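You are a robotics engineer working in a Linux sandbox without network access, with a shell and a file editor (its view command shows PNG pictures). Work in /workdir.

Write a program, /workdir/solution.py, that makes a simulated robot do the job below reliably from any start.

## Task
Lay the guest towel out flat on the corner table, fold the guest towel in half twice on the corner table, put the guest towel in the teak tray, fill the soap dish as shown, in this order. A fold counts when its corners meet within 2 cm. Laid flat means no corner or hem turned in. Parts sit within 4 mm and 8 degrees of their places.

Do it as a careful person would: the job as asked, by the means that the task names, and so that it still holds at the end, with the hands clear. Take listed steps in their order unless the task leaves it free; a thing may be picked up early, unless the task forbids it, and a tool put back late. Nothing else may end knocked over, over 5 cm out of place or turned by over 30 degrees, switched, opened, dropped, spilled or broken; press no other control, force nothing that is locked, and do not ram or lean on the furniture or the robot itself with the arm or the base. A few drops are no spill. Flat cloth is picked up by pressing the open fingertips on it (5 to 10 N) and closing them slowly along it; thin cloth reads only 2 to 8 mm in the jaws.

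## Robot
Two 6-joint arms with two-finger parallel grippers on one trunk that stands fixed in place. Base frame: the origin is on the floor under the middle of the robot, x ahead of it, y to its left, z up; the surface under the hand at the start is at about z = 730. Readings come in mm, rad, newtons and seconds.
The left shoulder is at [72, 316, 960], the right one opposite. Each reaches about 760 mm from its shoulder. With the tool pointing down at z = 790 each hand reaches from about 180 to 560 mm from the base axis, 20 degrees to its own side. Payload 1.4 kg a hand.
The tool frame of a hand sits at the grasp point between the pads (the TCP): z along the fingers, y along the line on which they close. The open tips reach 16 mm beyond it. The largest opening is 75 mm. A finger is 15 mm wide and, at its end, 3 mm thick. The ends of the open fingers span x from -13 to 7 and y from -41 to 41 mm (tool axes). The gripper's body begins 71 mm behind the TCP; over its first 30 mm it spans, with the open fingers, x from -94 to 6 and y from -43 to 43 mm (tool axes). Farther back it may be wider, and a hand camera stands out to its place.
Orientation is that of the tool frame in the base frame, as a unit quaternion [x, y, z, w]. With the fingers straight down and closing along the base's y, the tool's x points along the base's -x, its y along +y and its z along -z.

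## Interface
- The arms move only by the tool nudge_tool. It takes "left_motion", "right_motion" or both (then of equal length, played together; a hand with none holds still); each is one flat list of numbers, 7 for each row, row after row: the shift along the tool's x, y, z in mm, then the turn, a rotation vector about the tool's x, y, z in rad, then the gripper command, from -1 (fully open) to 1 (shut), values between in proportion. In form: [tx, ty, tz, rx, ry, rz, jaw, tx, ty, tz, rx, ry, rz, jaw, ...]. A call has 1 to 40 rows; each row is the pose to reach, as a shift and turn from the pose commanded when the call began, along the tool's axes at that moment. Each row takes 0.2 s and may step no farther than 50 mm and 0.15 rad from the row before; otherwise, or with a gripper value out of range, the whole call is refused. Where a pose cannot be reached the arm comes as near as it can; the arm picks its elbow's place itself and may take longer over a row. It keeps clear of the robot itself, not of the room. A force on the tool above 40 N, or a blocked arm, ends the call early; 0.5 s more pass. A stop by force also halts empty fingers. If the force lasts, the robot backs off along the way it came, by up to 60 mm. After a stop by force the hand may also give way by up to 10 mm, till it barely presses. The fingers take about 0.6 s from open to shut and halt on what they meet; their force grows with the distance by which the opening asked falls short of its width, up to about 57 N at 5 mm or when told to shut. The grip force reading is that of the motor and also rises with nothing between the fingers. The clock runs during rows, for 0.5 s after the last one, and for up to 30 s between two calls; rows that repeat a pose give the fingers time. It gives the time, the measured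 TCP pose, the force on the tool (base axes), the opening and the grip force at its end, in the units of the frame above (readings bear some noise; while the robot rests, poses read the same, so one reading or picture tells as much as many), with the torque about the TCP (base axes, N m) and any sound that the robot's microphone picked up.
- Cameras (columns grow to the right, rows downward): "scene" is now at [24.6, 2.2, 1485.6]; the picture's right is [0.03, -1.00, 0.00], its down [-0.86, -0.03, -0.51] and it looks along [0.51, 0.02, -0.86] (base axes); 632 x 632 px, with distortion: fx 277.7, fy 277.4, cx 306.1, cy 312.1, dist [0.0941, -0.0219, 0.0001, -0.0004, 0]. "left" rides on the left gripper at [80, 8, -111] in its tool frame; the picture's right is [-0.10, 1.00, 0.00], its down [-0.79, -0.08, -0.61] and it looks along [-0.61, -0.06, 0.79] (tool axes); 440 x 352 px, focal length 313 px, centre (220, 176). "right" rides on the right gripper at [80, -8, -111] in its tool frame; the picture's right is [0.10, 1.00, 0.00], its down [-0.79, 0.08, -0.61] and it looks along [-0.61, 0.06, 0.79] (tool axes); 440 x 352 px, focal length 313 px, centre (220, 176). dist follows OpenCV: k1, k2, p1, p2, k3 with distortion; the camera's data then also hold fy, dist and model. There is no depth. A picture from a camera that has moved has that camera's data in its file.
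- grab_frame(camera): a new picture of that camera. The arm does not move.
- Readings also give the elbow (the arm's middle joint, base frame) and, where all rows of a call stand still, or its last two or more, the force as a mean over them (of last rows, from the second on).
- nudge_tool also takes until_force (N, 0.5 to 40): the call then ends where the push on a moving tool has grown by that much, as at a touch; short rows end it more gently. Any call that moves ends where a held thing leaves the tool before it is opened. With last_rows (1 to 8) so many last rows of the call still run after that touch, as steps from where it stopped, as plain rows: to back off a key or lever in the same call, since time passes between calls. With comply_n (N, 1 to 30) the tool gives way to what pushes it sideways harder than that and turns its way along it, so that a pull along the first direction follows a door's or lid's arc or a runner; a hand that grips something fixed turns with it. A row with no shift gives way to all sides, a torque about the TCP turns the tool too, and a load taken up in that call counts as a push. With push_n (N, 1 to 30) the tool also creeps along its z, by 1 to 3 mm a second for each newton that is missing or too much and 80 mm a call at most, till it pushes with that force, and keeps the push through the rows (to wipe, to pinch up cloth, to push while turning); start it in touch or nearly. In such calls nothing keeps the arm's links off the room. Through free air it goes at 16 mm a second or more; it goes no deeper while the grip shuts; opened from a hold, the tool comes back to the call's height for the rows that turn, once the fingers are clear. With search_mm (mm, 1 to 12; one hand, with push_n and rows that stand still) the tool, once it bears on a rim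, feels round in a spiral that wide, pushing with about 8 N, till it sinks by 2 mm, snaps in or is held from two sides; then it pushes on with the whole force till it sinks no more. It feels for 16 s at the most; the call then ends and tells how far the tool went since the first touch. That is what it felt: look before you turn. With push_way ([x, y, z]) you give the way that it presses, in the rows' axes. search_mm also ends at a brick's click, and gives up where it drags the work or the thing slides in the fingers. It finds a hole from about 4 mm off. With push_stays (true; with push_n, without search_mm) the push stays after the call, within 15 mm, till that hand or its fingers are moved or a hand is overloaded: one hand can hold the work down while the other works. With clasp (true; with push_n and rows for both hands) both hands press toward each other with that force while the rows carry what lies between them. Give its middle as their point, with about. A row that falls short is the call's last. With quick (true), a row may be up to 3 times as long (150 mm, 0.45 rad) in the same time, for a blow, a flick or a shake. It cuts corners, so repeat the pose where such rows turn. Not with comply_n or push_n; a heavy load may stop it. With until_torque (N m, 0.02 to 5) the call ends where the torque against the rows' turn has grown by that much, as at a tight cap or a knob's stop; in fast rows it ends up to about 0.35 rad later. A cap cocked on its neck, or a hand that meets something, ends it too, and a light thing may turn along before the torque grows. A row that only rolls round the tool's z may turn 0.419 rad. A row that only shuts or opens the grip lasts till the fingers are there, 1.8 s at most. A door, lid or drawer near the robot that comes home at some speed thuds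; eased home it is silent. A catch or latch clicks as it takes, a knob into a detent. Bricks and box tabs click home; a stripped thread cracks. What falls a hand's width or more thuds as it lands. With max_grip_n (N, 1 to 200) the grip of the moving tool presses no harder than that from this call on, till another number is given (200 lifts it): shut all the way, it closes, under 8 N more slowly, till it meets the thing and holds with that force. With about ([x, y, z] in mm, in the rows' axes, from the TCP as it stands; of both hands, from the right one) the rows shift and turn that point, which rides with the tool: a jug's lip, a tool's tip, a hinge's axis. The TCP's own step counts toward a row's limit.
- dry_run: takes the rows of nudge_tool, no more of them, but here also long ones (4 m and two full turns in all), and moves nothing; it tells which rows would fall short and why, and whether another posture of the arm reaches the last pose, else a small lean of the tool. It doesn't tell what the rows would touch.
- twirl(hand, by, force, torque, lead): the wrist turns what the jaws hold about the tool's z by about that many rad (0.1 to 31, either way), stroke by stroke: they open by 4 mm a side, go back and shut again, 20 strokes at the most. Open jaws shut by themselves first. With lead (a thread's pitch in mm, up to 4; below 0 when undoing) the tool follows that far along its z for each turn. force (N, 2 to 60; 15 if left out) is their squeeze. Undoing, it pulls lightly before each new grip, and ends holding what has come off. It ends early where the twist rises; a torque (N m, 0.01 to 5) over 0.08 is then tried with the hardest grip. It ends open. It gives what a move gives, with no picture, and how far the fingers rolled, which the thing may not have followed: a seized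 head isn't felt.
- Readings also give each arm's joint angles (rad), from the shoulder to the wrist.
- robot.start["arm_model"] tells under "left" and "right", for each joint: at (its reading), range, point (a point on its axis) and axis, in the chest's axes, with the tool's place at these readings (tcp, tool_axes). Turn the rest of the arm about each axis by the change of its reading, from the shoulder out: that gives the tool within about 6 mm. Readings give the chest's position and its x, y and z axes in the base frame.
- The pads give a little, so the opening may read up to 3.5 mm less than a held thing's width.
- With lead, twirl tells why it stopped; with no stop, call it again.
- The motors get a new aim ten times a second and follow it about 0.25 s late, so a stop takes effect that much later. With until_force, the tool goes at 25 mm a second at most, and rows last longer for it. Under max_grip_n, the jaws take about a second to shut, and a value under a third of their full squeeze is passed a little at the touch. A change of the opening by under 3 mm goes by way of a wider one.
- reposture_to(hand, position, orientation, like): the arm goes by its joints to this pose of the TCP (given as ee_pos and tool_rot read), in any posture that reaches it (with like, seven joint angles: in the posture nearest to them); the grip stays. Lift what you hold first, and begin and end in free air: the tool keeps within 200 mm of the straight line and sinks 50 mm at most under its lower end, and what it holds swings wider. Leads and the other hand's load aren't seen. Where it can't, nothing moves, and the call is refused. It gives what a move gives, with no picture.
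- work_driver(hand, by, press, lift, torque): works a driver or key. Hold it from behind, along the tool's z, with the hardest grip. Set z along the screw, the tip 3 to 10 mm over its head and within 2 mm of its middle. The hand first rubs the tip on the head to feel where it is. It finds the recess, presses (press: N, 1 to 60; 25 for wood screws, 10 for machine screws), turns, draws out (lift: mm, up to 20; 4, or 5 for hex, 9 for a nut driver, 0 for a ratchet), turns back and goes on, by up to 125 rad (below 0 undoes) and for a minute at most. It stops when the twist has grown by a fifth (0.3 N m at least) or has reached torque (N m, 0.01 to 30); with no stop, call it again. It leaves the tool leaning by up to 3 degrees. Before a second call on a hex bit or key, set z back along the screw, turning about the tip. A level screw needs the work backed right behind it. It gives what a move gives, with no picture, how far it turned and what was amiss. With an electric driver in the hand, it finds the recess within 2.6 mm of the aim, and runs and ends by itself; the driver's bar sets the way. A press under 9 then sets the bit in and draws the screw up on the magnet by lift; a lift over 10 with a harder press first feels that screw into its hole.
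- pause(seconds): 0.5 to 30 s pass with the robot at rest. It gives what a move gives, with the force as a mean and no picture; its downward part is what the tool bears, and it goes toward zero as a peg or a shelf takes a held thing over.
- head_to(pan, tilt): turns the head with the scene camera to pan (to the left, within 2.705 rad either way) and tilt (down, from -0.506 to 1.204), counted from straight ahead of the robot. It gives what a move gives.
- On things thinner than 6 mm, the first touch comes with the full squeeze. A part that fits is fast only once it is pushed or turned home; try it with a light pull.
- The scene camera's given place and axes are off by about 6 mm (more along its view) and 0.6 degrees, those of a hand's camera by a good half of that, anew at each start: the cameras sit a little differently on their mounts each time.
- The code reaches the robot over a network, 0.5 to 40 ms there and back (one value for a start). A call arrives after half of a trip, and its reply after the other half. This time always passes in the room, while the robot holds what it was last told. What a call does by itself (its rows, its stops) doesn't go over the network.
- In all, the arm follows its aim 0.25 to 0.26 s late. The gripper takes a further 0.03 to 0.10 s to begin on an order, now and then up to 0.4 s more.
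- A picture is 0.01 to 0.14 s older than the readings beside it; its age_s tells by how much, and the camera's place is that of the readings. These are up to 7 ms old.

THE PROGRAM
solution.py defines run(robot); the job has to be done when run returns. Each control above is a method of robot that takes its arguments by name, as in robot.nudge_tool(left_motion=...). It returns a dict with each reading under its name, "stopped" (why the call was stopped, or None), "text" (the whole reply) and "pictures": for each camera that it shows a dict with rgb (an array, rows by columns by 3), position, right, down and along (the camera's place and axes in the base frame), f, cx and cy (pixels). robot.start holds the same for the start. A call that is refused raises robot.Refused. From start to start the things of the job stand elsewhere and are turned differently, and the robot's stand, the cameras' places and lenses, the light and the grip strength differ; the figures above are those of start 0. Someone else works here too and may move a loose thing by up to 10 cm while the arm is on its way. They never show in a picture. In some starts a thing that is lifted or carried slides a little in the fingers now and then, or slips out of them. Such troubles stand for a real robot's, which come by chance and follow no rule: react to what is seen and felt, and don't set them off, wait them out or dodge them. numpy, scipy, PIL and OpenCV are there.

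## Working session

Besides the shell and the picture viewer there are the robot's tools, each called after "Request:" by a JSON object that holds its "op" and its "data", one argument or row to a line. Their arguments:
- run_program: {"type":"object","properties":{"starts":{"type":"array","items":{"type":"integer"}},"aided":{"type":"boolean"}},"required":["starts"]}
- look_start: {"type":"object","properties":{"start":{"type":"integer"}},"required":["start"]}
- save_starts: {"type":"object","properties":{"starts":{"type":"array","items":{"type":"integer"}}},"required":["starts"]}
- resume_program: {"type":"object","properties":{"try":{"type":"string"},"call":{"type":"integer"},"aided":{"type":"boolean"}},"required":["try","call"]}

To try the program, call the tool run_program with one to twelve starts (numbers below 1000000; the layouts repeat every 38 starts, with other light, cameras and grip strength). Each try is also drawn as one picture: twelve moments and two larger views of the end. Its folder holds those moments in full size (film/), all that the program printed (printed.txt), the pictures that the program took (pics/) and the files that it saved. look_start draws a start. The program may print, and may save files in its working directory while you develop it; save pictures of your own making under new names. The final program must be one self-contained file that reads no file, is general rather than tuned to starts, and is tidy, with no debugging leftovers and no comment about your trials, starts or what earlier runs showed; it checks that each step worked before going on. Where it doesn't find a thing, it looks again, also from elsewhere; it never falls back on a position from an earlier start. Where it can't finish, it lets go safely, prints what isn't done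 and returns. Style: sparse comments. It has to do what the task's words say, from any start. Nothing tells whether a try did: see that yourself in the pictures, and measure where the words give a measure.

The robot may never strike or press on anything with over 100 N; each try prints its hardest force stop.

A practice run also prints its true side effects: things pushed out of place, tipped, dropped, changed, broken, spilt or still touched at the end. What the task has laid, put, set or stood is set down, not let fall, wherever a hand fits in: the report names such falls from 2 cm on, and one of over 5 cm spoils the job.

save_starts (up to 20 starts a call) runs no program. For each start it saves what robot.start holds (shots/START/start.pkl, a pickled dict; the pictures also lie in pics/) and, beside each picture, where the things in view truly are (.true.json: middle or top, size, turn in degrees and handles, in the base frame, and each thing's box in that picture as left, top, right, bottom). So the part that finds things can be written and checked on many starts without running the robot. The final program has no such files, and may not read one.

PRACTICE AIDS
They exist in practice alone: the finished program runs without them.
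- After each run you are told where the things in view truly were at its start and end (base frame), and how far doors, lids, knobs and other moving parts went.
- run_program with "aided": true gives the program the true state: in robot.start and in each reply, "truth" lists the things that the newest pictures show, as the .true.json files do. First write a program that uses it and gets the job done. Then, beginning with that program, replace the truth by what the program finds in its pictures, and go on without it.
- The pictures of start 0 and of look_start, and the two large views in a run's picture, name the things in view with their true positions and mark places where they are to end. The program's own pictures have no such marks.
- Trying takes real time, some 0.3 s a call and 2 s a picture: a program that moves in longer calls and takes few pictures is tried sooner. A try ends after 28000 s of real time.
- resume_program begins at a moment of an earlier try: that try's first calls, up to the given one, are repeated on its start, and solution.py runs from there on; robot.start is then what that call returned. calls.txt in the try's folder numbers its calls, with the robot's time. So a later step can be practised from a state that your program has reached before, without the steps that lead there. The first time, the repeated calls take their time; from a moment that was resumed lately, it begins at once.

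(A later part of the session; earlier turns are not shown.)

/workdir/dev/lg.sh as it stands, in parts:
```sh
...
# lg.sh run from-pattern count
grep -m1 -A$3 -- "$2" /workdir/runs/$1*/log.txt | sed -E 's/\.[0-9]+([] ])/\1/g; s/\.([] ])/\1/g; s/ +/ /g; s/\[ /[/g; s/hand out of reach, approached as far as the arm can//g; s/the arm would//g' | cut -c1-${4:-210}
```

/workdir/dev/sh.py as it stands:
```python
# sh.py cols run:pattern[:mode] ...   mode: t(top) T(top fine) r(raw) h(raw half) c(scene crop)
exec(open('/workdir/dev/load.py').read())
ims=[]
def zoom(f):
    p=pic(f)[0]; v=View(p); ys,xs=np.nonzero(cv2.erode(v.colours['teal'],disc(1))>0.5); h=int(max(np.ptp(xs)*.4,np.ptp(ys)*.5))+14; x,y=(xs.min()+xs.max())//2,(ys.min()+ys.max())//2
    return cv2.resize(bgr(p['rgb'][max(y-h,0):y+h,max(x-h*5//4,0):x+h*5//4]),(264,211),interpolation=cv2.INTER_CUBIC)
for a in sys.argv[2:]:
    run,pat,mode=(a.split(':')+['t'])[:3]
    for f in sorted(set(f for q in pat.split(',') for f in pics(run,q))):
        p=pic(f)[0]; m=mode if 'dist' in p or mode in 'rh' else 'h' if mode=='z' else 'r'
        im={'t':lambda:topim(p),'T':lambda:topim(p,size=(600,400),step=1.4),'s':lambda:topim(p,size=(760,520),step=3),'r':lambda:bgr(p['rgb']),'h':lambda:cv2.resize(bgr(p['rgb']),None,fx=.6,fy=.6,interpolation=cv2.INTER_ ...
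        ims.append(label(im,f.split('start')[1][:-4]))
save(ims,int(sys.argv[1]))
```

Request:
{"op": "run_program", "data": {
  "starts": [26,25,30,4,23,12],
  "aided": true
}}

```text
start 26: the program ran to its end; ended at 508 s after 355 calls; force stops 0; side effects: none; picture: runs/066_start26/film.png
truly, at the start (base frame, mm): guest towel middle [448.0, -8.0, 753.0], its own corners [[506.0, 82.0, 733.0], [394.0, -41.0, 733.0], [376.0, -168.0, 733.0], [554.0, 72.0, 733.0]], 24% lying open; soap drainer middle [305.0, 369.0, 741.0], turned 118.0 degrees; soap bar middle [314.0, 250.0, 740.0], turned 73.0 degrees; dish lid middle [528.0, 359.0, 756.0], turned -96.0 degrees; soap dish middle [432.0, 320.0, 738.0], turned -90.0 degrees
truly, at the end (base frame, mm): guest towel middle [457.0, -383.0, 748.0], its own corners [[351.0, -483.0, 739.0], [361.0, -485.0, 743.0], [372.0, -470.0, 757.0], [342.0, -463.0, 739.0]], 27% lying open; corner table top [495.0, -70.0, 730.0], turned -90.0 degrees; vanity tray top [475.0, -381.0, 736.0], turned -79.0 degrees; dish lid middle [430.0, 321.0, 773.0], turned 91.0 degrees
fold1 30[-9,8,-6] 21[-8,1,-8]
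fold2 10[-13,2,-6] 23[-2,-23,34] 30[-2,7,-6] 21[9,-18,34]
tray 10[9,-3,4] 23[28,-12,18] 30[-6,22,0] 21[13,13,14]
drainer 0,0 z5 y0 t0
bar 1,-2 z19 y0 t0
lid 0,2 z17 y0 t0
calls 355 sim 508.1 real 1426

start 25: the program ran to its end; ended at 526 s after 287 calls; force stops 0; side effects: none; picture: runs/066_start25/film.png
truly, at the start (base frame, mm): guest towel middle [436.0, 102.0, 753.0], its own corners [[485.0, 196.0, 733.0], [386.0, 62.0, 733.0], [380.0, -64.0, 733.0], [536.0, 188.0, 733.0]], 23% lying open; corner table top [495.0, 30.0, 730.0], turned -90.0 degrees; soap drainer middle [321.0, 520.0, 741.0], turned 65.0 degrees; soap bar middle [294.0, 379.0, 740.0], turned 132.0 degrees; dish lid middle [526.0, 464.0, 756.0], turned -100.0 degrees; soap dish middle [432.0, 420.0, 738.0], turned -90.0 degrees
truly, at the end (base frame, mm): guest towel middle [461.0, -49.0, 739.0], its own corners [[542.0, 241.0, 735.0], [557.0, -243.0, 733.0], [301.0, -285.0, 735.0], [430.0, 12.0, 733.0]], 52% lying open; corner table top [495.0, 30.0, 730.0], turned -90.0 degrees; vanity tray top [446.0, -407.0, 736.0], turned -91.0 degrees; soap drainer middle [321.0, 520.0, 741.0], turned 65.0 degrees; soap bar middle [294.0, 379.0, 740.0], turned 132.0 degrees; dish lid middle [526.0, 464.0, 756.0], turned -100.0 degrees
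! towel does not lie flat
! towel does not lie flat
! towel does not lie flat
! towel does not lie flat
Stopped, as the towel does not lie flat. Not done: lay the towel flat, fold it once, fold it again, put it in the tray, put the tray back, fill the soap dish.
calls 287 sim 526.2 real 2141

start 30: the program ran to its end; ended at 702 s after 437 calls; force stops 0; side effects: none; picture: runs/066_start30/film.png
truly, at the start (base frame, mm): guest towel middle [423.0, -30.0, 753.0], its own corners [[416.0, 75.0, 733.0], [399.0, -90.0, 733.0], [467.0, -187.0, 733.0], [461.0, 98.0, 733.0]], 24% lying open; vanity tray top [535.0, -387.0, 736.0], turned -78.0 degrees; soap drainer middle [333.0, 427.0, 741.0], turned 28.0 degrees; soap bar middle [382.0, 180.0, 740.0], turned 15.0 degrees; dish lid middle [580.0, 275.0, 756.0], turned -103.0 degrees; soap dish middle [482.0, 320.0, 738.0], turned -90.0 degrees
truly, at the end (base frame, mm): guest towel middle [544.0, -386.0, 747.0], its own corners [[435.0, -476.0, 744.0], [436.0, -478.0, 749.0], [442.0, -467.0, 758.0], [437.0, -470.0, 739.0]], 26% lying open; corner table top [545.0, -70.0, 730.0], turned -90.0 degrees; vanity tray top [535.0, -392.0, 736.0], turned -78.0 degrees; dish lid middle [487.0, 318.0, 773.0], turned 89.0 degrees
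! towel is not in the fing
! towel is not in the fing
fold1 30[-22,1,-4] 21[-17,-5,-6]
fold2 10[-16,4,8] 23[6,-6,35] 30[-18,-1,-5] 21[4,-11,22]
tray 10[1,-2,5] 23[5,2,19] 30[4,6,-5] 21[8,10,9]
drainer 0,-1 z5 y-1 t0
bar 1,1 z19 y-2 t0
lid -1,-2 z17 y0 t0
calls 437 sim 702.5 real 2365

start 4: the program ran to its end; ended at 248 s after 160 calls; force stops 0; side effects: guest towel on the floor; picture: runs/066_start4/film.png
truly, at the start (base frame, mm): guest towel middle [429.0, -200.0, 753.0], its own corners [[499.0, -123.0, 733.0], [369.0, -224.0, 733.0], [341.0, -346.0, 733.0], [549.0, -148.0, 733.0]], 24% lying open; corner table top [545.0, -220.0, 730.0], turned -90.0 degrees; vanity tray top [538.0, -448.0, 736.0], turned -89.0 degrees; soap drainer middle [280.0, -1.0, 741.0], turned -80.0 degrees; soap bar middle [418.0, 25.0, 740.0], turned -87.0 degrees; dish lid middle [572.0, 206.0, 756.0], turned -84.0 degrees; teak tray middle [538.0, -448.0, 744.0], turned -89.0 degrees; soap dish middle [482.0, 170.0, 738.0], turned -90.0 degrees
truly, at the end (base frame, mm): guest towel middle [179.0, -356.0, 18.0], its own corners [[186.0, -405.0, 3.0], [121.0, -542.0, 3.0], [32.0, -283.0, 6.0], [216.0, -255.0, 3.0]], 36% lying open; corner table top [545.0, -220.0, 730.0], turned -90.0 degrees; vanity tray top [526.0, -644.0, 736.0], turned -92.0 degrees; soap drainer middle [318.0, 121.0, 741.0], turned 0.0 degrees; soap bar middle [382.0, 222.0, 740.0], turned -90.0 degrees; dish lid middle [572.0, 206.0, 756.0], turned -84.0 degrees
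! tray did not slide to it
! towel is not in the fing
! towel is not in sight
! towel is not in sight
! towel is not in sight
Stopped, as the towel is not in sight. Not done: lay the towel flat, fold it once, fold it again, put it in the tray, put the tray back, fill the soap dish.
calls 160 sim 248.4 real 567

start 23: the program ran to its end; ended at 650 s after 384 calls; force stops 0; side effects: none; picture: runs/066_start23/film.png
truly, at the start (base frame, mm): guest towel middle [424.0, 111.0, 753.0], its own corners [[471.0, 207.0, 733.0], [375.0, 71.0, 733.0], [380.0, -52.0, 733.0], [516.0, 204.0, 733.0]], 24% lying open; corner table top [545.0, 80.0, 730.0], turned -90.0 degrees; vanity tray top [539.0, -288.0, 736.0], turned -101.0 degrees; soap drainer middle [385.0, 325.0, 741.0], turned -13.0 degrees; soap bar middle [276.0, 402.0, 740.0], turned 74.0 degrees; dish lid middle [574.0, 371.0, 756.0], turned -98.0 degrees; soap dish middle [482.0, 470.0, 738.0], turned -90.0 degrees
truly, at the end (base frame, mm): guest towel middle [493.0, -13.0, 738.0], its own corners [[577.0, 275.0, 740.0], [594.0, -205.0, 733.0], [319.0, -235.0, 733.0], [494.0, 41.0, 733.0]], 56% lying open; corner table top [545.0, 80.0, 730.0], turned -90.0 degrees; vanity tray top [537.0, -352.0, 736.0], turned -90.0 degrees; soap drainer middle [382.0, 400.0, 741.0], turned -89.0 degrees; soap bar middle [276.0, 402.0, 740.0], turned 74.0 degrees; dish lid middle [359.0, 558.0, 756.0], turned -134.0 degrees
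! towel does not lie flat
! towel does not lie flat
! towel does not lie flat
! towel does not lie flat
Stopped, as the towel does not lie flat. Not done: lay the towel flat, fold it once, fold it again, put it in the tray, put the tray back, fill the soap dish.
calls 384 sim 650.4 real 2340

start 12: the program ran to its end; ended at 645 s after 338 calls; force stops 0; side effects: none; picture: runs/066_start12/film.png
truly, at the start (base frame, mm): guest towel middle [380.0, -90.0, 753.0], its own corners [[438.0, -1.0, 733.0], [327.0, -125.0, 733.0], [308.0, -249.0, 733.0], [484.0, -9.0, 733.0]], 23% lying open; corner table top [495.0, -170.0, 730.0], turned -90.0 degrees; vanity tray top [411.0, -462.0, 736.0], turned -97.0 degrees; soap drainer middle [274.0, 104.0, 741.0], turned -107.0 degrees; soap bar middle [363.0, 331.0, 740.0], turned 3.0 degrees; dish lid middle [530.0, 250.0, 756.0], turned -90.0 degrees; soap dish middle [432.0, 220.0, 738.0], turned -90.0 degrees; teak tray middle [411.0, -462.0, 744.0], turned -97.0 degrees
truly, at the end (base frame, mm): guest towel middle [435.0, -163.0, 734.0], its own corners [[300.0, 89.0, 733.0], [287.0, -404.0, 747.0], [538.0, -408.0, 733.0], [590.0, 83.0, 737.0]], 98% lying open; corner table top [495.0, -170.0, 730.0], turned -90.0 degrees; vanity tray top [410.0, -597.0, 736.0], turned -91.0 degrees; soap drainer middle [284.0, 174.0, 741.0], turned -1.0 degrees; soap bar middle [363.0, 331.0, 740.0], turned 3.0 degrees; dish lid middle [530.0, 250.0, 756.0], turned -90.0 degrees
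! towel does not lie flat
! towel does not lie flat
! towel is not in the fing
! towel does not lie flat
Stopped, as the towel does not lie flat. Not done: lay the towel flat, fold it once, fold it again, put it in the tray, put the tray back, fill the soap dish.
calls 338 sim 645.0 real 2183
```

```bash
cd /workdir; grep -E '^# (pinch|stretch|outline|TROUBLE)|!!| pic p[0-9]+_s' runs/066_start25/log.txt | sed -E 's/\.[0-9]+([] ])/\1/g; s/\.([] ])/\1/g; s/ +/ /g; s/\[ /[/g; s/^[0-9]+ pic //' | cut -c1-120 | sed -n '7,42p'; python3 dev/sh.py 6 066_start25:01[4-9]_s,02?_s,03?_s:z
```

```text
# outline [458 85] -13 [160 312] dent 56.85
p014_s [[485,196,733],[386,62,733],[380,-64,733],[536,188,733]] 0 819.0
p015_s [[485,196,733],[386,62,733],[380,-64,733],[536,188,733]] 0 819.0
# pinch right [389 -65 ] seen [-13 1] fit 0 [-117 85 62 0 0 ]
p017_s_hang [[378,213,854],[337,218,1144],[356,129,1279],[334,105,935]] 0 1361.0
p018_s [[369,-9,733],[298,-242,755],[356,-331,975],[356,-159,733]] 0 982.0
# pinch left [351 18] seen [-19 -14] fit 0 [94 91 -88 0 -0 ]
# stretch 480 478.24
# stretch 505 495.25
# stretch 530 514.34
p020_s_diag [[510,261,981],[477,-134,805],[493,-299,1018],[504,154,828]] 0 1025.0
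p021_s [[281,251,733],[433,-146,733],[260,-284,772],[417,162,734]] 0 781.0
# pinch left [431 162] seen [-11 -6 ] fit 0 [19 93 19 0 0 ]
# stretch 400 400.65
# stretch 425 423.56
# stretch 450 433.25
p023_s_edge [[211,235,798],[163,-241,833],[234,-236,1062],[245,234,1041]] 0 1066.0
p024_s_laid [[316,242,733],[316,-245,744],[529,-243,746],[545,233,735]] 0 760.0
p027_s [[316,242,733],[308,-245,744],[546,-247,733],[549,245,734]] 0 755.0
# outline [428 1] -0 [280 500] dent 31.83
p030_s [[294,251,733],[299,-242,744],[579,-244,733],[583,249,734]] 0 745.0
# outline [444 0] -0 [303 500] dent 21.73
p033_s [[291,252,733],[297,-244,744],[579,-244,733],[583,249,734]] 1 747.0
# outline [445 0] -0 [300 501] dent 17.18
105 t198 l n40 [580 204 801 ] [-135 25 14] F [2 -1 0] g 51 r n40 [577 -220 808 ] [-106 -1 0] F [0 -1 0] g 51 !! None ['l
p036_s [[299,256,733],[296,-238,744],[583,-247,733],[594,248,733]] 0 744.0
# outline [451 2] -1 [303 503] dent 17.07
# TROUBLE the towel does not lie flat
p037_s [[299,256,733],[296,-238,744],[583,-247,733],[594,248,733]] 0 744.0
# outline [451 2] -1 [303 503] dent 17.7
p038_s [[299,256,733],[296,-238,744],[583,-247,733],[594,248,733]] 0 744.0
p039_s [[299,256,733],[296,-238,744],[583,-247,733],[594,248,733]] 0 744.0
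# outline [451 3 ] -1 [303 503] dent 17.69
p040_s [[299,256,733],[296,-238,744],[583,-247,733],[594,248,733]] 0 744.0
# pinch left [311 257] seen [-11 -4] fit 0 [132 90 -47 0 -0 ]
p042_s_hang [[358,-128,1268],[331,-108,924],[428,-148,832],[373,-185,1102]] 0 1341.0
```

View /workdir/v/s.png

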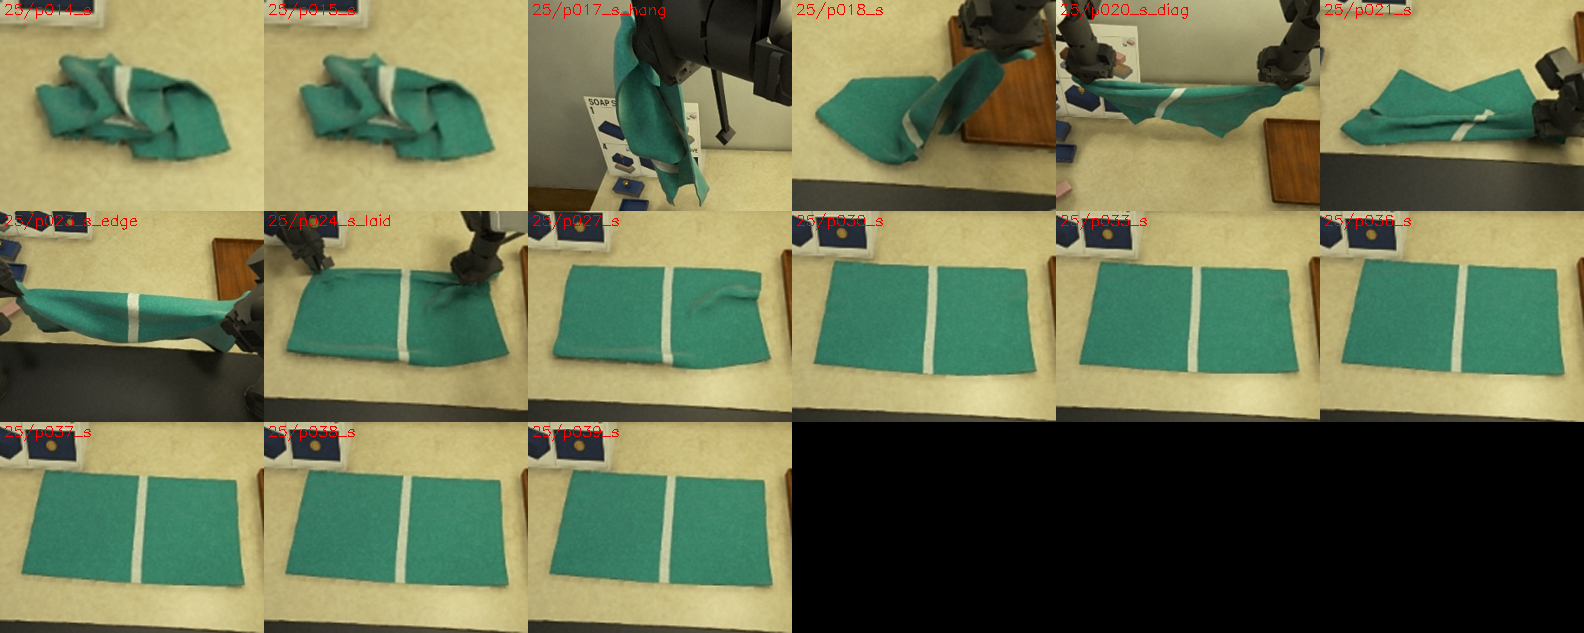

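```bash
cd /workdir; cat > dev/fl.sh <<'E'
#!/bin/bash
grep -E '^# (pinch|outline|TROUBLE)|!! stop| pic p[0-9]+_s' /workdir/runs/$1/log.txt | sed -E 's/^[0-9]+ t([0-9]+).*!! stopped in (row.{30}).*/t\1 STOP \2/; s/ fit.*//; s/\]\] .*/]]/; s/\.[0-9]+([] ]|$)/\1/g; s/\.([] ])/\1/g; s/ +/ /g; s/\[ /[/g; s/^[0-9]+ pic p0?//; s/\],\[/ /g; s/[][]//g; s/_s//; s/^# //; s/TROUBLE the towel/!/' | awk '{k=$2$3$4$5; if(k!=p && k!=q) print; q=p; p=k}' | sed -n "$2p"
E
chmod +x dev/fl.sh; dev/fl.sh 066_start25 '21,70' | grep -v outline;  python3 dev/sh.py 6 066_start25:04[2-9]_s,05?_s,06?_s,07?_s:z
```

```text
! does not lie flat
37 299,256,733 296,-238,744 583,-247,733 594,248,733
pinch left 311 257 seen -11 -4
42_hang 358,-128,1268 331,-108,924 428,-148,832 373,-185,1102
43 359,324,973 381,155,733 425,-43,733 304,282,733
pinch right 438 -44 seen -14 -5
45_diag 495,306,1014 489,-133,802 490,-306,1035 511,119,795
46 262,298,771 456,-130,733 237,-277,752 472,127,734
pinch right 469 -134 seen -9 -0
48_edge 236,232,1052 241,-218,1038 208,-281,828 228,1,883
49_laid 531,233,749 535,-227,736 322,-291,735 418,4,732
52 535,246,740 542,-222,733 315,-286,734 422,11,732
! does not lie flat
53 535,246,740 542,-222,733 315,-286,734 422,11,732
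pinch right 321 -291  seen -7 -1
58_hang 325,88,767 292,215,1107 360,137,1355 431,166,874
59 380,54,740 365,-266,733 355,-320,974 305,-165,733
pinch left 392 53 seen -9 -3
61_diag 494,307,1028 505,-133,814 492,-313,1023 486,124,798
62 258,276,756 457,-131,733 259,-299,774 465,126,737
pinch left 477 127 seen -10 -7
64_edge 211,267,801 228,-13,893 234,-228,1063 247,221,1043
65_laid 286,277,733 449,-11,733 535,-227,748 547,222,743
68 286,277,733 452,-9,733 529,-245,740 546,243,737
! does not lie flat
69 286,277,733 452,-9,733 529,-245,740 546,243,737
pinch left 297 279 seen -13 0
74_hang 362,-140,1338 432,-143,857 304,-98,753 437,-215,1085
75 371,312,977 346,169,733 329,-66,733 348,247,738
pinch right 339 -69 seen -10 -4
77_diag 503,305,1023 467,-130,812 486,-319,1028 509,123,819
78 272,294,776 423,-145,733 264,-271,761 458,122,737
pinch right 445 -155 seen -7 1
80_edge 235,227,1060 228,-239,1059 196,-282,823 236,15,892
81_laid 540,224,751 529,-240,745 302,-285,734 424,15,733
84 542,241,735 557,-243,733 301,-285,735 430,12,733
! does not lie flat
```

View /workdir/v/s.png

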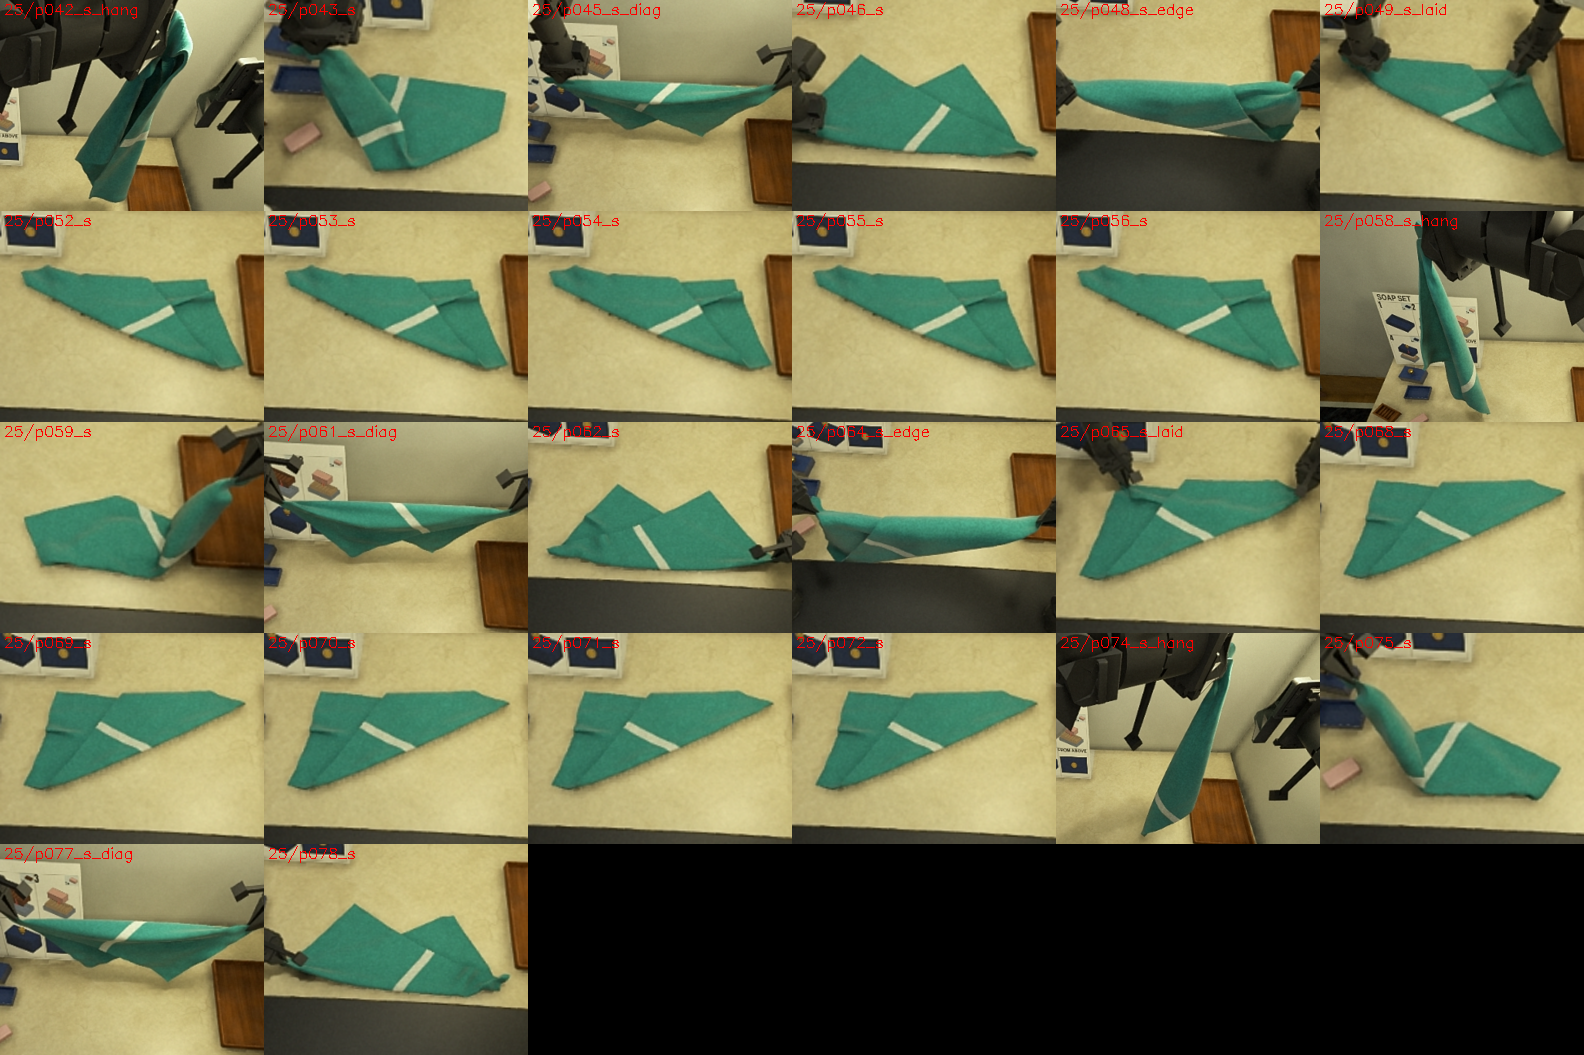

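```bash
cd /workdir; dev/fl.sh 066_start12 '3,70' | grep -vE 'hang|diag|^pinch' | tr '\n' ';';  python3 dev/sh.py 3 066_start25:032_r:r 066_start25:036_s:T
```

```text
outline 386 -99 -18 156 308 dent 49;22 378,-141,733 276,-419,753 335,-488,945 389,-286,733;25 247,132,749 408,-280,733 242,-451,744 456,-6,734;27_edge 247,67,780 165,-355,828 213,-399,1053 228,80,1051;28_laid 245,75,733 312,-417,742 518,-401,733 529,77,747;31 238,74,733 311,-417,742 521,-390,733 527,103,734;outline 397 -149 3 291 505 dent 43;34 255,85,733 299,-409,742 529,-398,733 550,97,734;outline 408 -148 1 296 502 dent 36;37 254,87,733 290,-408,742 529,-398,733 550,97,734;outline 408 -149 1 295 504 dent 36;40 277,98,733 285,-399,742 557,-389,733 567,102,734;outline 418 -141 -0 294 504 dent 19;! does not lie flat;41 277,98,733 285,-399,742 557,-389,733 567,102,734;outline 418 -141 -0 293 504  dent 18;outline 418 -141 -0 293 504  dent 19;47 349,176,975 360,3,733 393,-200,733 304,159,757;50 251,146,769 441,-290,733 217,-437,752 458,-27,734;52_edge 232,77,1048 230,-386,1036 193,-431,795 210,-142,878;53_laid 532,79,746 532,-379,733 257,-427,737 400,-135,733;56 533,88,740 541,-395,733 255,-425,737 410,-138,733;outline 490 -211 -28 243 575 dent 179;! does not lie flat;57 533,88,740 541,-395,733 255,-425,737 410,-138,733;outline 491 -213 -29 243 575 dent 184;outline 490 -211 -28 243 575 dent 179;63 333,-207,733 336,-477,940 395,-478,739 320,-242,755;66 219,104,741 242,-376,735 459,-374,733 402,115,734;t440 STOP row 2 (left hand): the held thing;! is not in the fingers;68 217,101,737 405,-303,742 454,-373,733 406,118,735;outline 328 -129 6 234 493 dent 89;outline 328 -129 6 234 493 dent 89;74 370,111,733 276,-143,733 350,-80,733 362,155,930;77 445,0,735 277,-384,733 326,-356,733 242,110,733;79_edge 175,80,804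 165,-407,842 198,-383,1066 218,79,1015;80_laid 260,81,733 286,-411,746 505,-378,749 528,82,742;83 258,81,733 285,-410,746 515,-393,737 547,92,737;outline 403 -151 0 289 506  dent 27;86 286,92,733 282,-402,746 522,-400,733 578,88,737;outline 422 -150 -2 297 505 dent 21;89 284,89,733 280,-405,747 522,-400,733 578,88,737;outline 424 -152 -1 297 505 dent 21;92 300,89,733 287,-404,747 538,-408,733 590,83,737;outline 435 -154 -2 297 504 dent 19;! does not lie flat;
```

View /workdir/v/s.png

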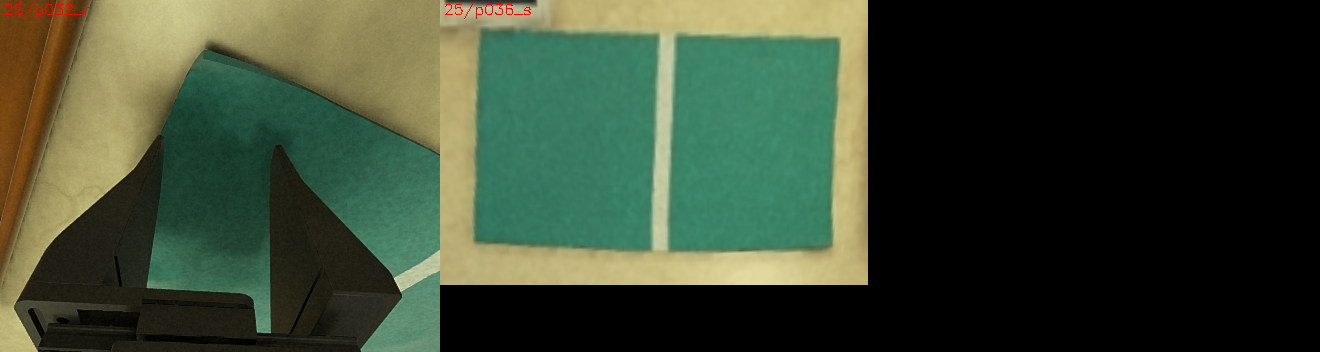

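```bash
cd /workdir; cat > dev/bt.sh <<'E'
#!/bin/bash
# bt.sh run pattern before after max
grep -m${5:-9} -B$3 -A$4 -- "$2" /workdir/runs/$1/log.txt | sed -E 's/\.[0-9]+([] ])/\1/g; s/\.([] ])/\1/g; s/ +/ /g; s/\[ /[/g; s/hand out of reach, approached as far as the arm can//g; s/; the commanded.*//; s/\],\[/ /g' | cut -c1-${6:-190}
E
chmod +x dev/bt.sh; dev/bt.sh 066_start4 'TROUBLE the towel is not in the f' 14 4;  echo; dev/bt.sh 066_start30 'TROUBLE the towel is not in the f' 6 0; echo; dev/bt.sh 066_start12 'TROUBLE the towel is not in the f' 9 0; dev/bt.sh 066_start4 'TROUBLE the tray' 7 0
```

```text
135 t214 l n18 [334 488 1208] [34 72 49] F [-1 -1 -2] g 52.3
136 pic p033_s [[223,80,706 460,-327,733 279,-489,773 460,-68,736]] 0 780.0
137 t219 l n20 [410 -65 781] [13 4 -1] F [1 -1 1] g 52.3
138 pic p034_l
# pinch left [450 -54] seen [11 -26] fit 0 [11 92 13 2 0]
139 t220 l n3 [423 -86 767] [13 6 -4] F [-1 2 0] g 52.3
140 t221 l n1 [422 -90 765] [13 7 -4] F [-4 3 1] g 52.3
141 t222 l n1 [420 -89 763] [14 6 -3] F [8 -7 -2] g 52.3
142 t223 l n4 [418 -86 753] [14 7 -5] F [3 -2 7] g 52.3
143 t224 l n1 [418 -86 753] [14 7 -5] F [2 -2 9] g 52.3
144 t225 l n6 [416 -87 752] [13 6 -5] F [-3 3 5] g 5.1
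145 t226 l n3 [410 -80 776] [13 5 -3] F [1 1 -1] g 5.1
146 t228 l n14 [391 -67 837] [20 6 -5] F [-4 5 0] g 0 r n14 [272 -455 832] [-70 5 -1] F [2 -1 2] g 4 !! stopped in row 5 (left hand): the held thing left the tool
147 t231 l n11 [291 1 1064] [46 6 -9] F [-1 2 -3] g 0 r n11 [284 -396 1067] [-32 11 -4] F [-4 1 -5] g 4.3
# TROUBLE the towel is not in the fingers
148 t235 l n17 [334 484 1210] [34 72 49] F [0 -2 -2] g 0.0
149 t235 reposture_to l n0 [332 486 1209] [35 72 50] F [1 -1 1] g 0.0
150 t239 r n15 [404 -327 790] [-6 2 0] F [-1 0 2] g 4.3
151 t241 l n3 [332 486 1208] [34 73 49] F [0 0 -1] g 74 r n3 [405 -327 789 ] [-4 3 0] F [0 -1 1] g 74.9

# pinch left [492 30] seen [15 -11] fit 0 [12 96 12 0 0 ]
98 t164 l n3 [466 10 765] [13 1 -1] F [-1 -1 0] g 52.2
99 t165 l n4 [462 12 751] [13 1 -1] F [6 -5 7] g 52.2
100 t166 l n1 [462 12 751] [13 2 -2] F [2 -1 8] g 52.2
101 t168 l n6 [462 10 750] [12 1 -2] F [-2 1 6] g 0.0
102 t169 l n3 [458 16 772] [12 0 -1] F [0 -1 -2] g 0.0
# TROUBLE the towel is not in the fingers
--
# pinch left [486 64] seen [14 -11] fit 0 [28 92 28 0 0 ]
141 t248 l n3 [463 34 766] [28 1 2] F [6 -4 -1] g 51.8
142 t249 l n4 [459 36 749] [28 2 1] F [-2 1 8] g 51.8
143 t251 l n6 [460 33 750] [28 1 1] F [-7 4 4] g 0.0
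144 t252 l n3 [452 38 764] [28 0 2] F [0 0 1] g 0 !! stopped in row 3 (left hand): the held thing left the tool
145 t253 l n1 [454 40 771] [28 0 3] F [5 -3 -1] g 0.0
# TROUBLE the towel is not in the fingers

229 pic p066_s [[219,104,741 242,-376,735 459,-374,733 402,115,734]] 0 771.0
230 t424 l n18 [384 92 780] [58 -2 -1] F [1 -1 0] g 52.1
231 pic p067_l
# pinch left [402 123] seen [3 -6] fit 0 [56 95 57 0 0 ]
232 t426 l n2 [381 84 767] [58 -2 -1] F [-1 0 1] g 52.1
233 t427 l n3 [379 84 750 ] [58 -2 -1] F [1 1 7] g 52.1
234 t439 l n6 [381 81 750] [58 -1 -2] F [0 0 4] g 0.0
235 t440 l n2 [373 85 765] [58 -3 -2] F [-1 0 1] g 0 !! stopped in row 2 (left hand): the held thing left the tool
236 t441 l n1 [375 86 775] [58 -2 -1] F [3 -1 -3] g 0.0
# TROUBLE the towel is not in the fingers
29 pic p013_r_rim
30 t51 r n3 [537 -344 757] [1 3 0] F [-4 0 0] g 5.9
31 t55 r n19 [520 -535 760] [0 8 -1] F [-4 3 1] g 5.9
32 t57 r n3 [533 -544 760] [0 11 -3] F [-2 0 0] g 32.0
33 t61 r n17 [337 -482 1210] [-34 74 -49] F [0 0 0] g 32.0
34 pic p014_s [[499,-123,733 369,-224,733 340,-347,733 549,-148,733]] 0 816.0
# tray off [23 -27 -0 ]
# TROUBLE the tray did not slide to its place
```

```bash
cd /workdir; dev/bt.sh 066_start4 '^151 t' 0 3; dev/fl.sh 066_start30 '3,20' | grep -v outl; ls runs/066_start4/film; python3 dev/sh.py 6 066_start4:033_s:z 066_start4:034_l:h 066_start30:02[5-9]_l,03[0-8]_l:h 066_start12:066_s:z 066_start12:067:h; grep -h -B1 -E 'n3 .* g [0-9.]+$' runs/066*/log.txt >/dev/null; for f in runs/066*/log.txt runs/049*/log.txt; do awk '/^# pinch/{p=1;s=substr($3,1,1)} p&&/ n6 /{printf "%s%s ",s,$NF;p=0}' $f; echo; done
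```

```text
151 t241 l n3 [332 486 1208] [34 73 49] F [0 0 -1] g 74 r n3 [405 -327 789 ] [-4 3 0] F [0 -1 1] g 74.9
152 t244 r n17 [333 -481 1209] [-33 74 -48] F [0 1 -1] g 74.9
153 t245 reposture_to r n0 [333 -482 1211] [-33 74 -49] F [0 0 0] g 74.9
154 pic p035_s [[186,-405,3 121,-542,3 32,-283,6 216,-255,3]] 0 67.0
pinch right 455 -180 seen 11 -6
21_hang 328,32,759 398,131,1086 384,44,1351 356,126,867
22 372,-77,736 395,-454,764 377,-434,960 426,-267,733
pinch left 360 -71 seen 10 -17
24_diag 482,190,1010 497,-226,817 511,-413,1011 507,14,775
25 257,183,733 450,-226,733 278,-403,760 504,24,733
pinch left 492 30 seen 15 -11
! is not in the fingers
27 263,168,733 448,-241,733 447,-182,735 506,11,733
pinch right 346 -312 seen 8 -15
32_hang 421,35,843 428,82,1260 354,72,1197 384,90,979
33 367,-125,733 405,-399,903 436,-350,885 302,-172,740
pinch left 357 -116 seen 10 -8 
35_diag 517,152,994 538,-285,957 555,-235,968 509,68,767
36 253,131,733 333,-277,733 338,-229,743 498,57,733
00_0s.png
01_15s.png
02_40s.png
03_61s.png
04_74s.png
05_90s.png
06_120s.png
07_155s.png
08_175s.png
09_201s.png
10_239s.png
11_248s.png
r3.8 l3.8 l5.2 l4.2 r4.5 r3.5 r4.9 l7.3 l0.0 l3.8 r6.6 r5.2 
r4.4 l4.4 l4.1 l4.4 r4.8 r3.4 r5.1 l8.5 l4.4 l4.4 r4.4 r4.8 
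r4.4 l5.4 l4.1 l4.2 r4.2 r3.6 r4.6 l4.6 l3.2 l4.8 r4.2 r4.4 
r3.9 l4.4 l3.9 
r4.4 l3.5 l0.0 r8.5 l5.1 l0.0 l5.3 r3.9 r4.4 
r4.3 l4.3 l5.1 
r4.3 l9.0 l5.4 l4.3 r5.8 r4.3 r5.0 l5.8 l4.3 r4.3 l4.3 l4.7 
r5.4 l6.0 l4.8 
r5.3 l5.3 l4.4 
r4.8 l4.4 l4.6 
r4.3 l0.8 l4.5 r8.8 r5.5 r5.8 l3.9 l4.8 l5.2 
r4.6 l8.1 l4.4 l5.5 r5.3 r3.0 r3.7 l4.6 l1.8 
```

View /workdir/v/s.png

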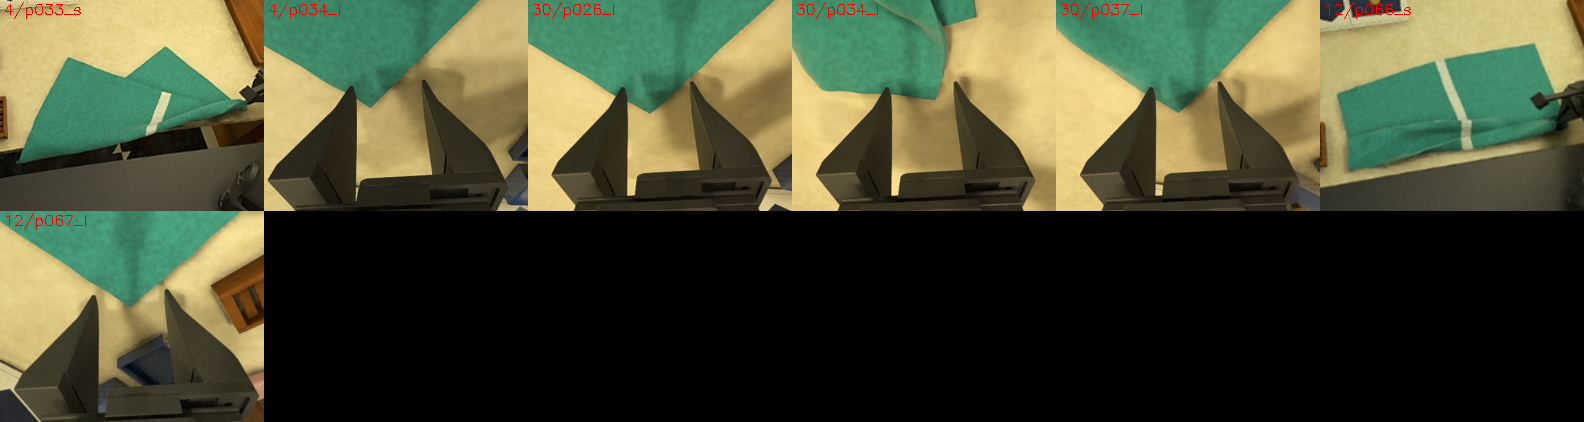

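```bash
cd /workdir; for n in 26 30; do sed -n '/keep flat/,/keep tray/p' runs/066_start$n/log.txt | grep -E '^# |^@|pic p..._s' | sed -E 's/\.[0-9]+([] ,]|$)/\1/g; s/\.([] ,])/\1/g; s/ +/ /g; s/\[ /[/g; s/^[0-9]+ pic p0?//; s/\],\[/ /g; s/[][]//g; s/array//g' | grep -v '^# gap' | cut -c1-130 | tr '\n' ';'; grep -B2 'keep flat' runs/066_start$n/log.txt | head -2; echo; done; python3 dev/sh.py 6 066_start26:03[1-9],04?,05[0-2]:z
```

```text
@ keep flat call 110;# spots {'left': (-25 , 21), 'right': (-25 , -22)} {'left': (-17, -14 , 2), 'right': (-7, -3, -1)};37_s 451,145,815 458,-346,820 296,-351,733 281,143,733 0 843;# hem 3 8 0 {'left': (289, 146), 'right': (298, -345)};42_s 290,135,739 304,-352,741 296,-351,733 281,143,733 0 764;# outline 364 -102 1 148 498 dent 14;@ keep strip call 131;# end -5 -2 0;# drag 1 212 0;44_s 294,-75,740 296,-506,873 317,-496,869 285,-67,733 0 893;# end 4 -0 -0 291 -62;# target -1 -11 0;47_s 291,-60,739 278,-58,733 287,-76,767 289,-53,733 0 769;# outline 360 -172 3 156 248 dent 17;@ keep q call 155;48_s 291,-60,739 278,-58,733 287,-76,767 289,-53,733 0 769;# tray seen 0 0 -0  0;# end -2 -13 0;54_s 332,-572,739 341,-575,743 354,-562,757 326,-550,739 0 773;# outline 461 -492 2 261 166 dent 21;@ keep tray call 177;110 pic p034_s [[294,154,733],[297,-341,744],[588,-338,733],[577,156,733]] 0.98 746.0
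# outline [444.4 -91.8] 0.14 [295.4 493.8] dent 10.86

@ keep flat call 232;# spots {'left': (-25 , 22), 'right': (-25 , -20)} {'left': (12, -12, 3), 'right': (11, -10, -0)};63_s 467,140,817 478,-351,821 320,-359,734 303,133,735 0 848;# hem -17 9 1 {'left': (291, 140), 'right': (309, -353)};68_s 325,132,739 337,-354,739 320,-359,733 303,133,735 0 766;# outline 374 -106 1 146 501 dent 12;@ keep strip call 254;# end 9 -9  0;# drag 1 223 0;70_s 330,-88,739 331,-508,883 347,-513,864 308,-87,735 0 894;# end 2 7 1 296 -80;# target 7 -5 0;73_s 325,-78,739 309,-74,747 313,-85,769 307,-79,734 0 769;# outline 377 -185 2 150 240 dent 10;@ keep q call 278;74_s 325,-78,739 309,-74,747 313,-85,769 307,-79,734 0 769;# tray seen 20 -5 1 0;# end 9 -1 0;80_s 426,-566,744 427,-568,749 435,-558,758 430,-560,739 0 766;# outline 553 -498 -3 253 164 dent 23;@ keep tray call 301;232 pic p060_s [[299,145,733],[297,-353,734],[595,-349,733],[594,146,733]] 1.0 737.0
# outline [432.6 -96.5] 0.62 [296.8 496.8] dent 8.59
```

View /workdir/v/s.png

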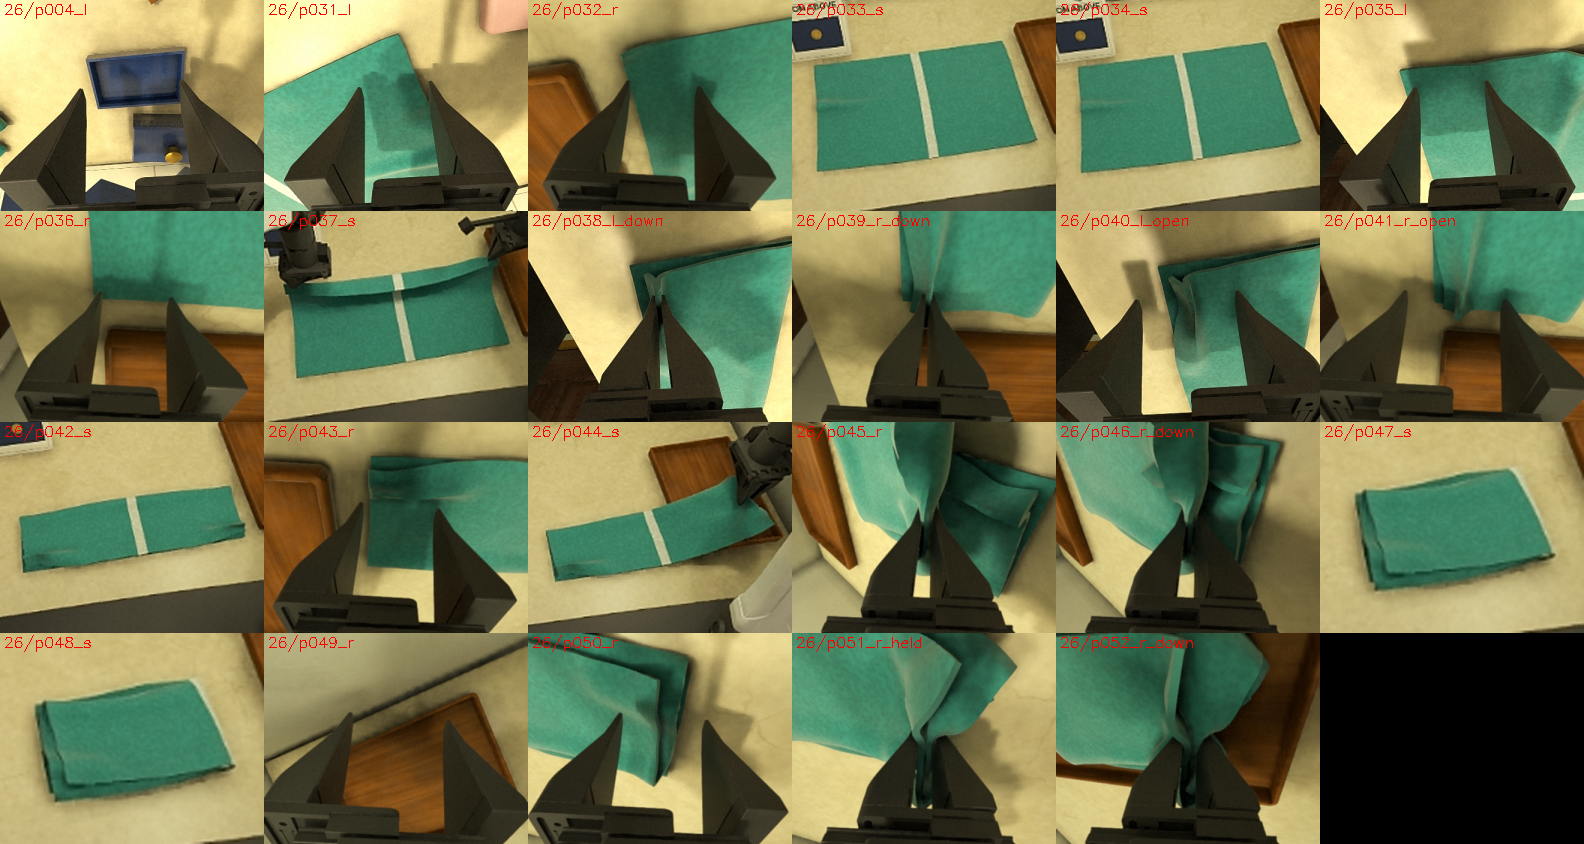

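```bash
cd /workdir; f=runs/057_start26/solution.py; grep -n "def " $f | tail -22 | cut -c1-90 | tr '\n' ' '; sed -n '/def fold_under/,/^    def /p;/    def fold(/,/^def /p' $f | cut -c1-170 | head -60; diff <(sed -n '/def fold_lengthwise/,/def near_c/p' runs/063*/solution.py) <(sed -n '/def fold_lengthwise/,/def near_c/p' src/h_fold.py); python3 dev/sh.py 6 057_start26:l_down,l_open,r_down,r_open,free:h 063:l_down,l_open:h 066_start30:l_down,l_open:h
```

```text
1212:    def poses(self, edge, height, last=None, apart=0): 1218:    def follow(self, stops, **options): 1226:    def take(self): 1244:    def set_down(self, edge): 1254:def fold(towel, edge, length, layers): 1283:def strip_fold(w): 1297:def experiment(robot): 1309:def _w(*a): 1311:def note(*a): _w('#', *a) 1312:def tw(): 1315:def peek(name, cams=('scene',)): 1318:def keep(name, **state): 1322:def _freeze(o): 1329:def _thaw(o, seen): 1338:def restore(): 1342:    def __init__(s, r): s._r = r; s.start = r.start; s.Refused = r.Refused; s._see(r. 1343:    def _see(s, r): _G['truth'].update({t['name']: t for t in r.get('truth') or []}) 1344:    def __getattr__(s, name): 1345:        def call(_name='', **kw): 1365:def run(robot): 1371:def pairs(t=''): 1374:def pp(t, look=1): 3a4
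>         keep('flat', w=self)  #D
10c11
<         lower = {side: sure_corner(view, corner_at(hem, -SIGNS[side]), 9).tip + 5 * hem.axes[0] for side in SIDES}
---
>         lower = {side: sure_corner(view, corner_at(hem, -SIGNS[side]), 9).tip for side in SIDES}
12,13c13,14
<         down = poses(hem, 6 + LAYER, lower)
<         self.follow([poses(hem.moved(ahead), height) for ahead, height in ((-100, 95), (-55, 72), (-22, 42))] + [down], rest=1)
---
>         down = poses(hem, 26, lower)
>         self.follow([poses(hem.moved(ahead), height) for ahead, height in ((-100, 95), (-50, 75), (-12, 48))] + [down], rest=1)
15c16,18
<         self.release({side: np.zeros(2) for side in SIDES})
---
>         peek('down', SIDES)  #D
>         self.arms.grip(SIDES, OPEN, speed=15, rest=1)
>         peek('open', SIDES)  #D
```

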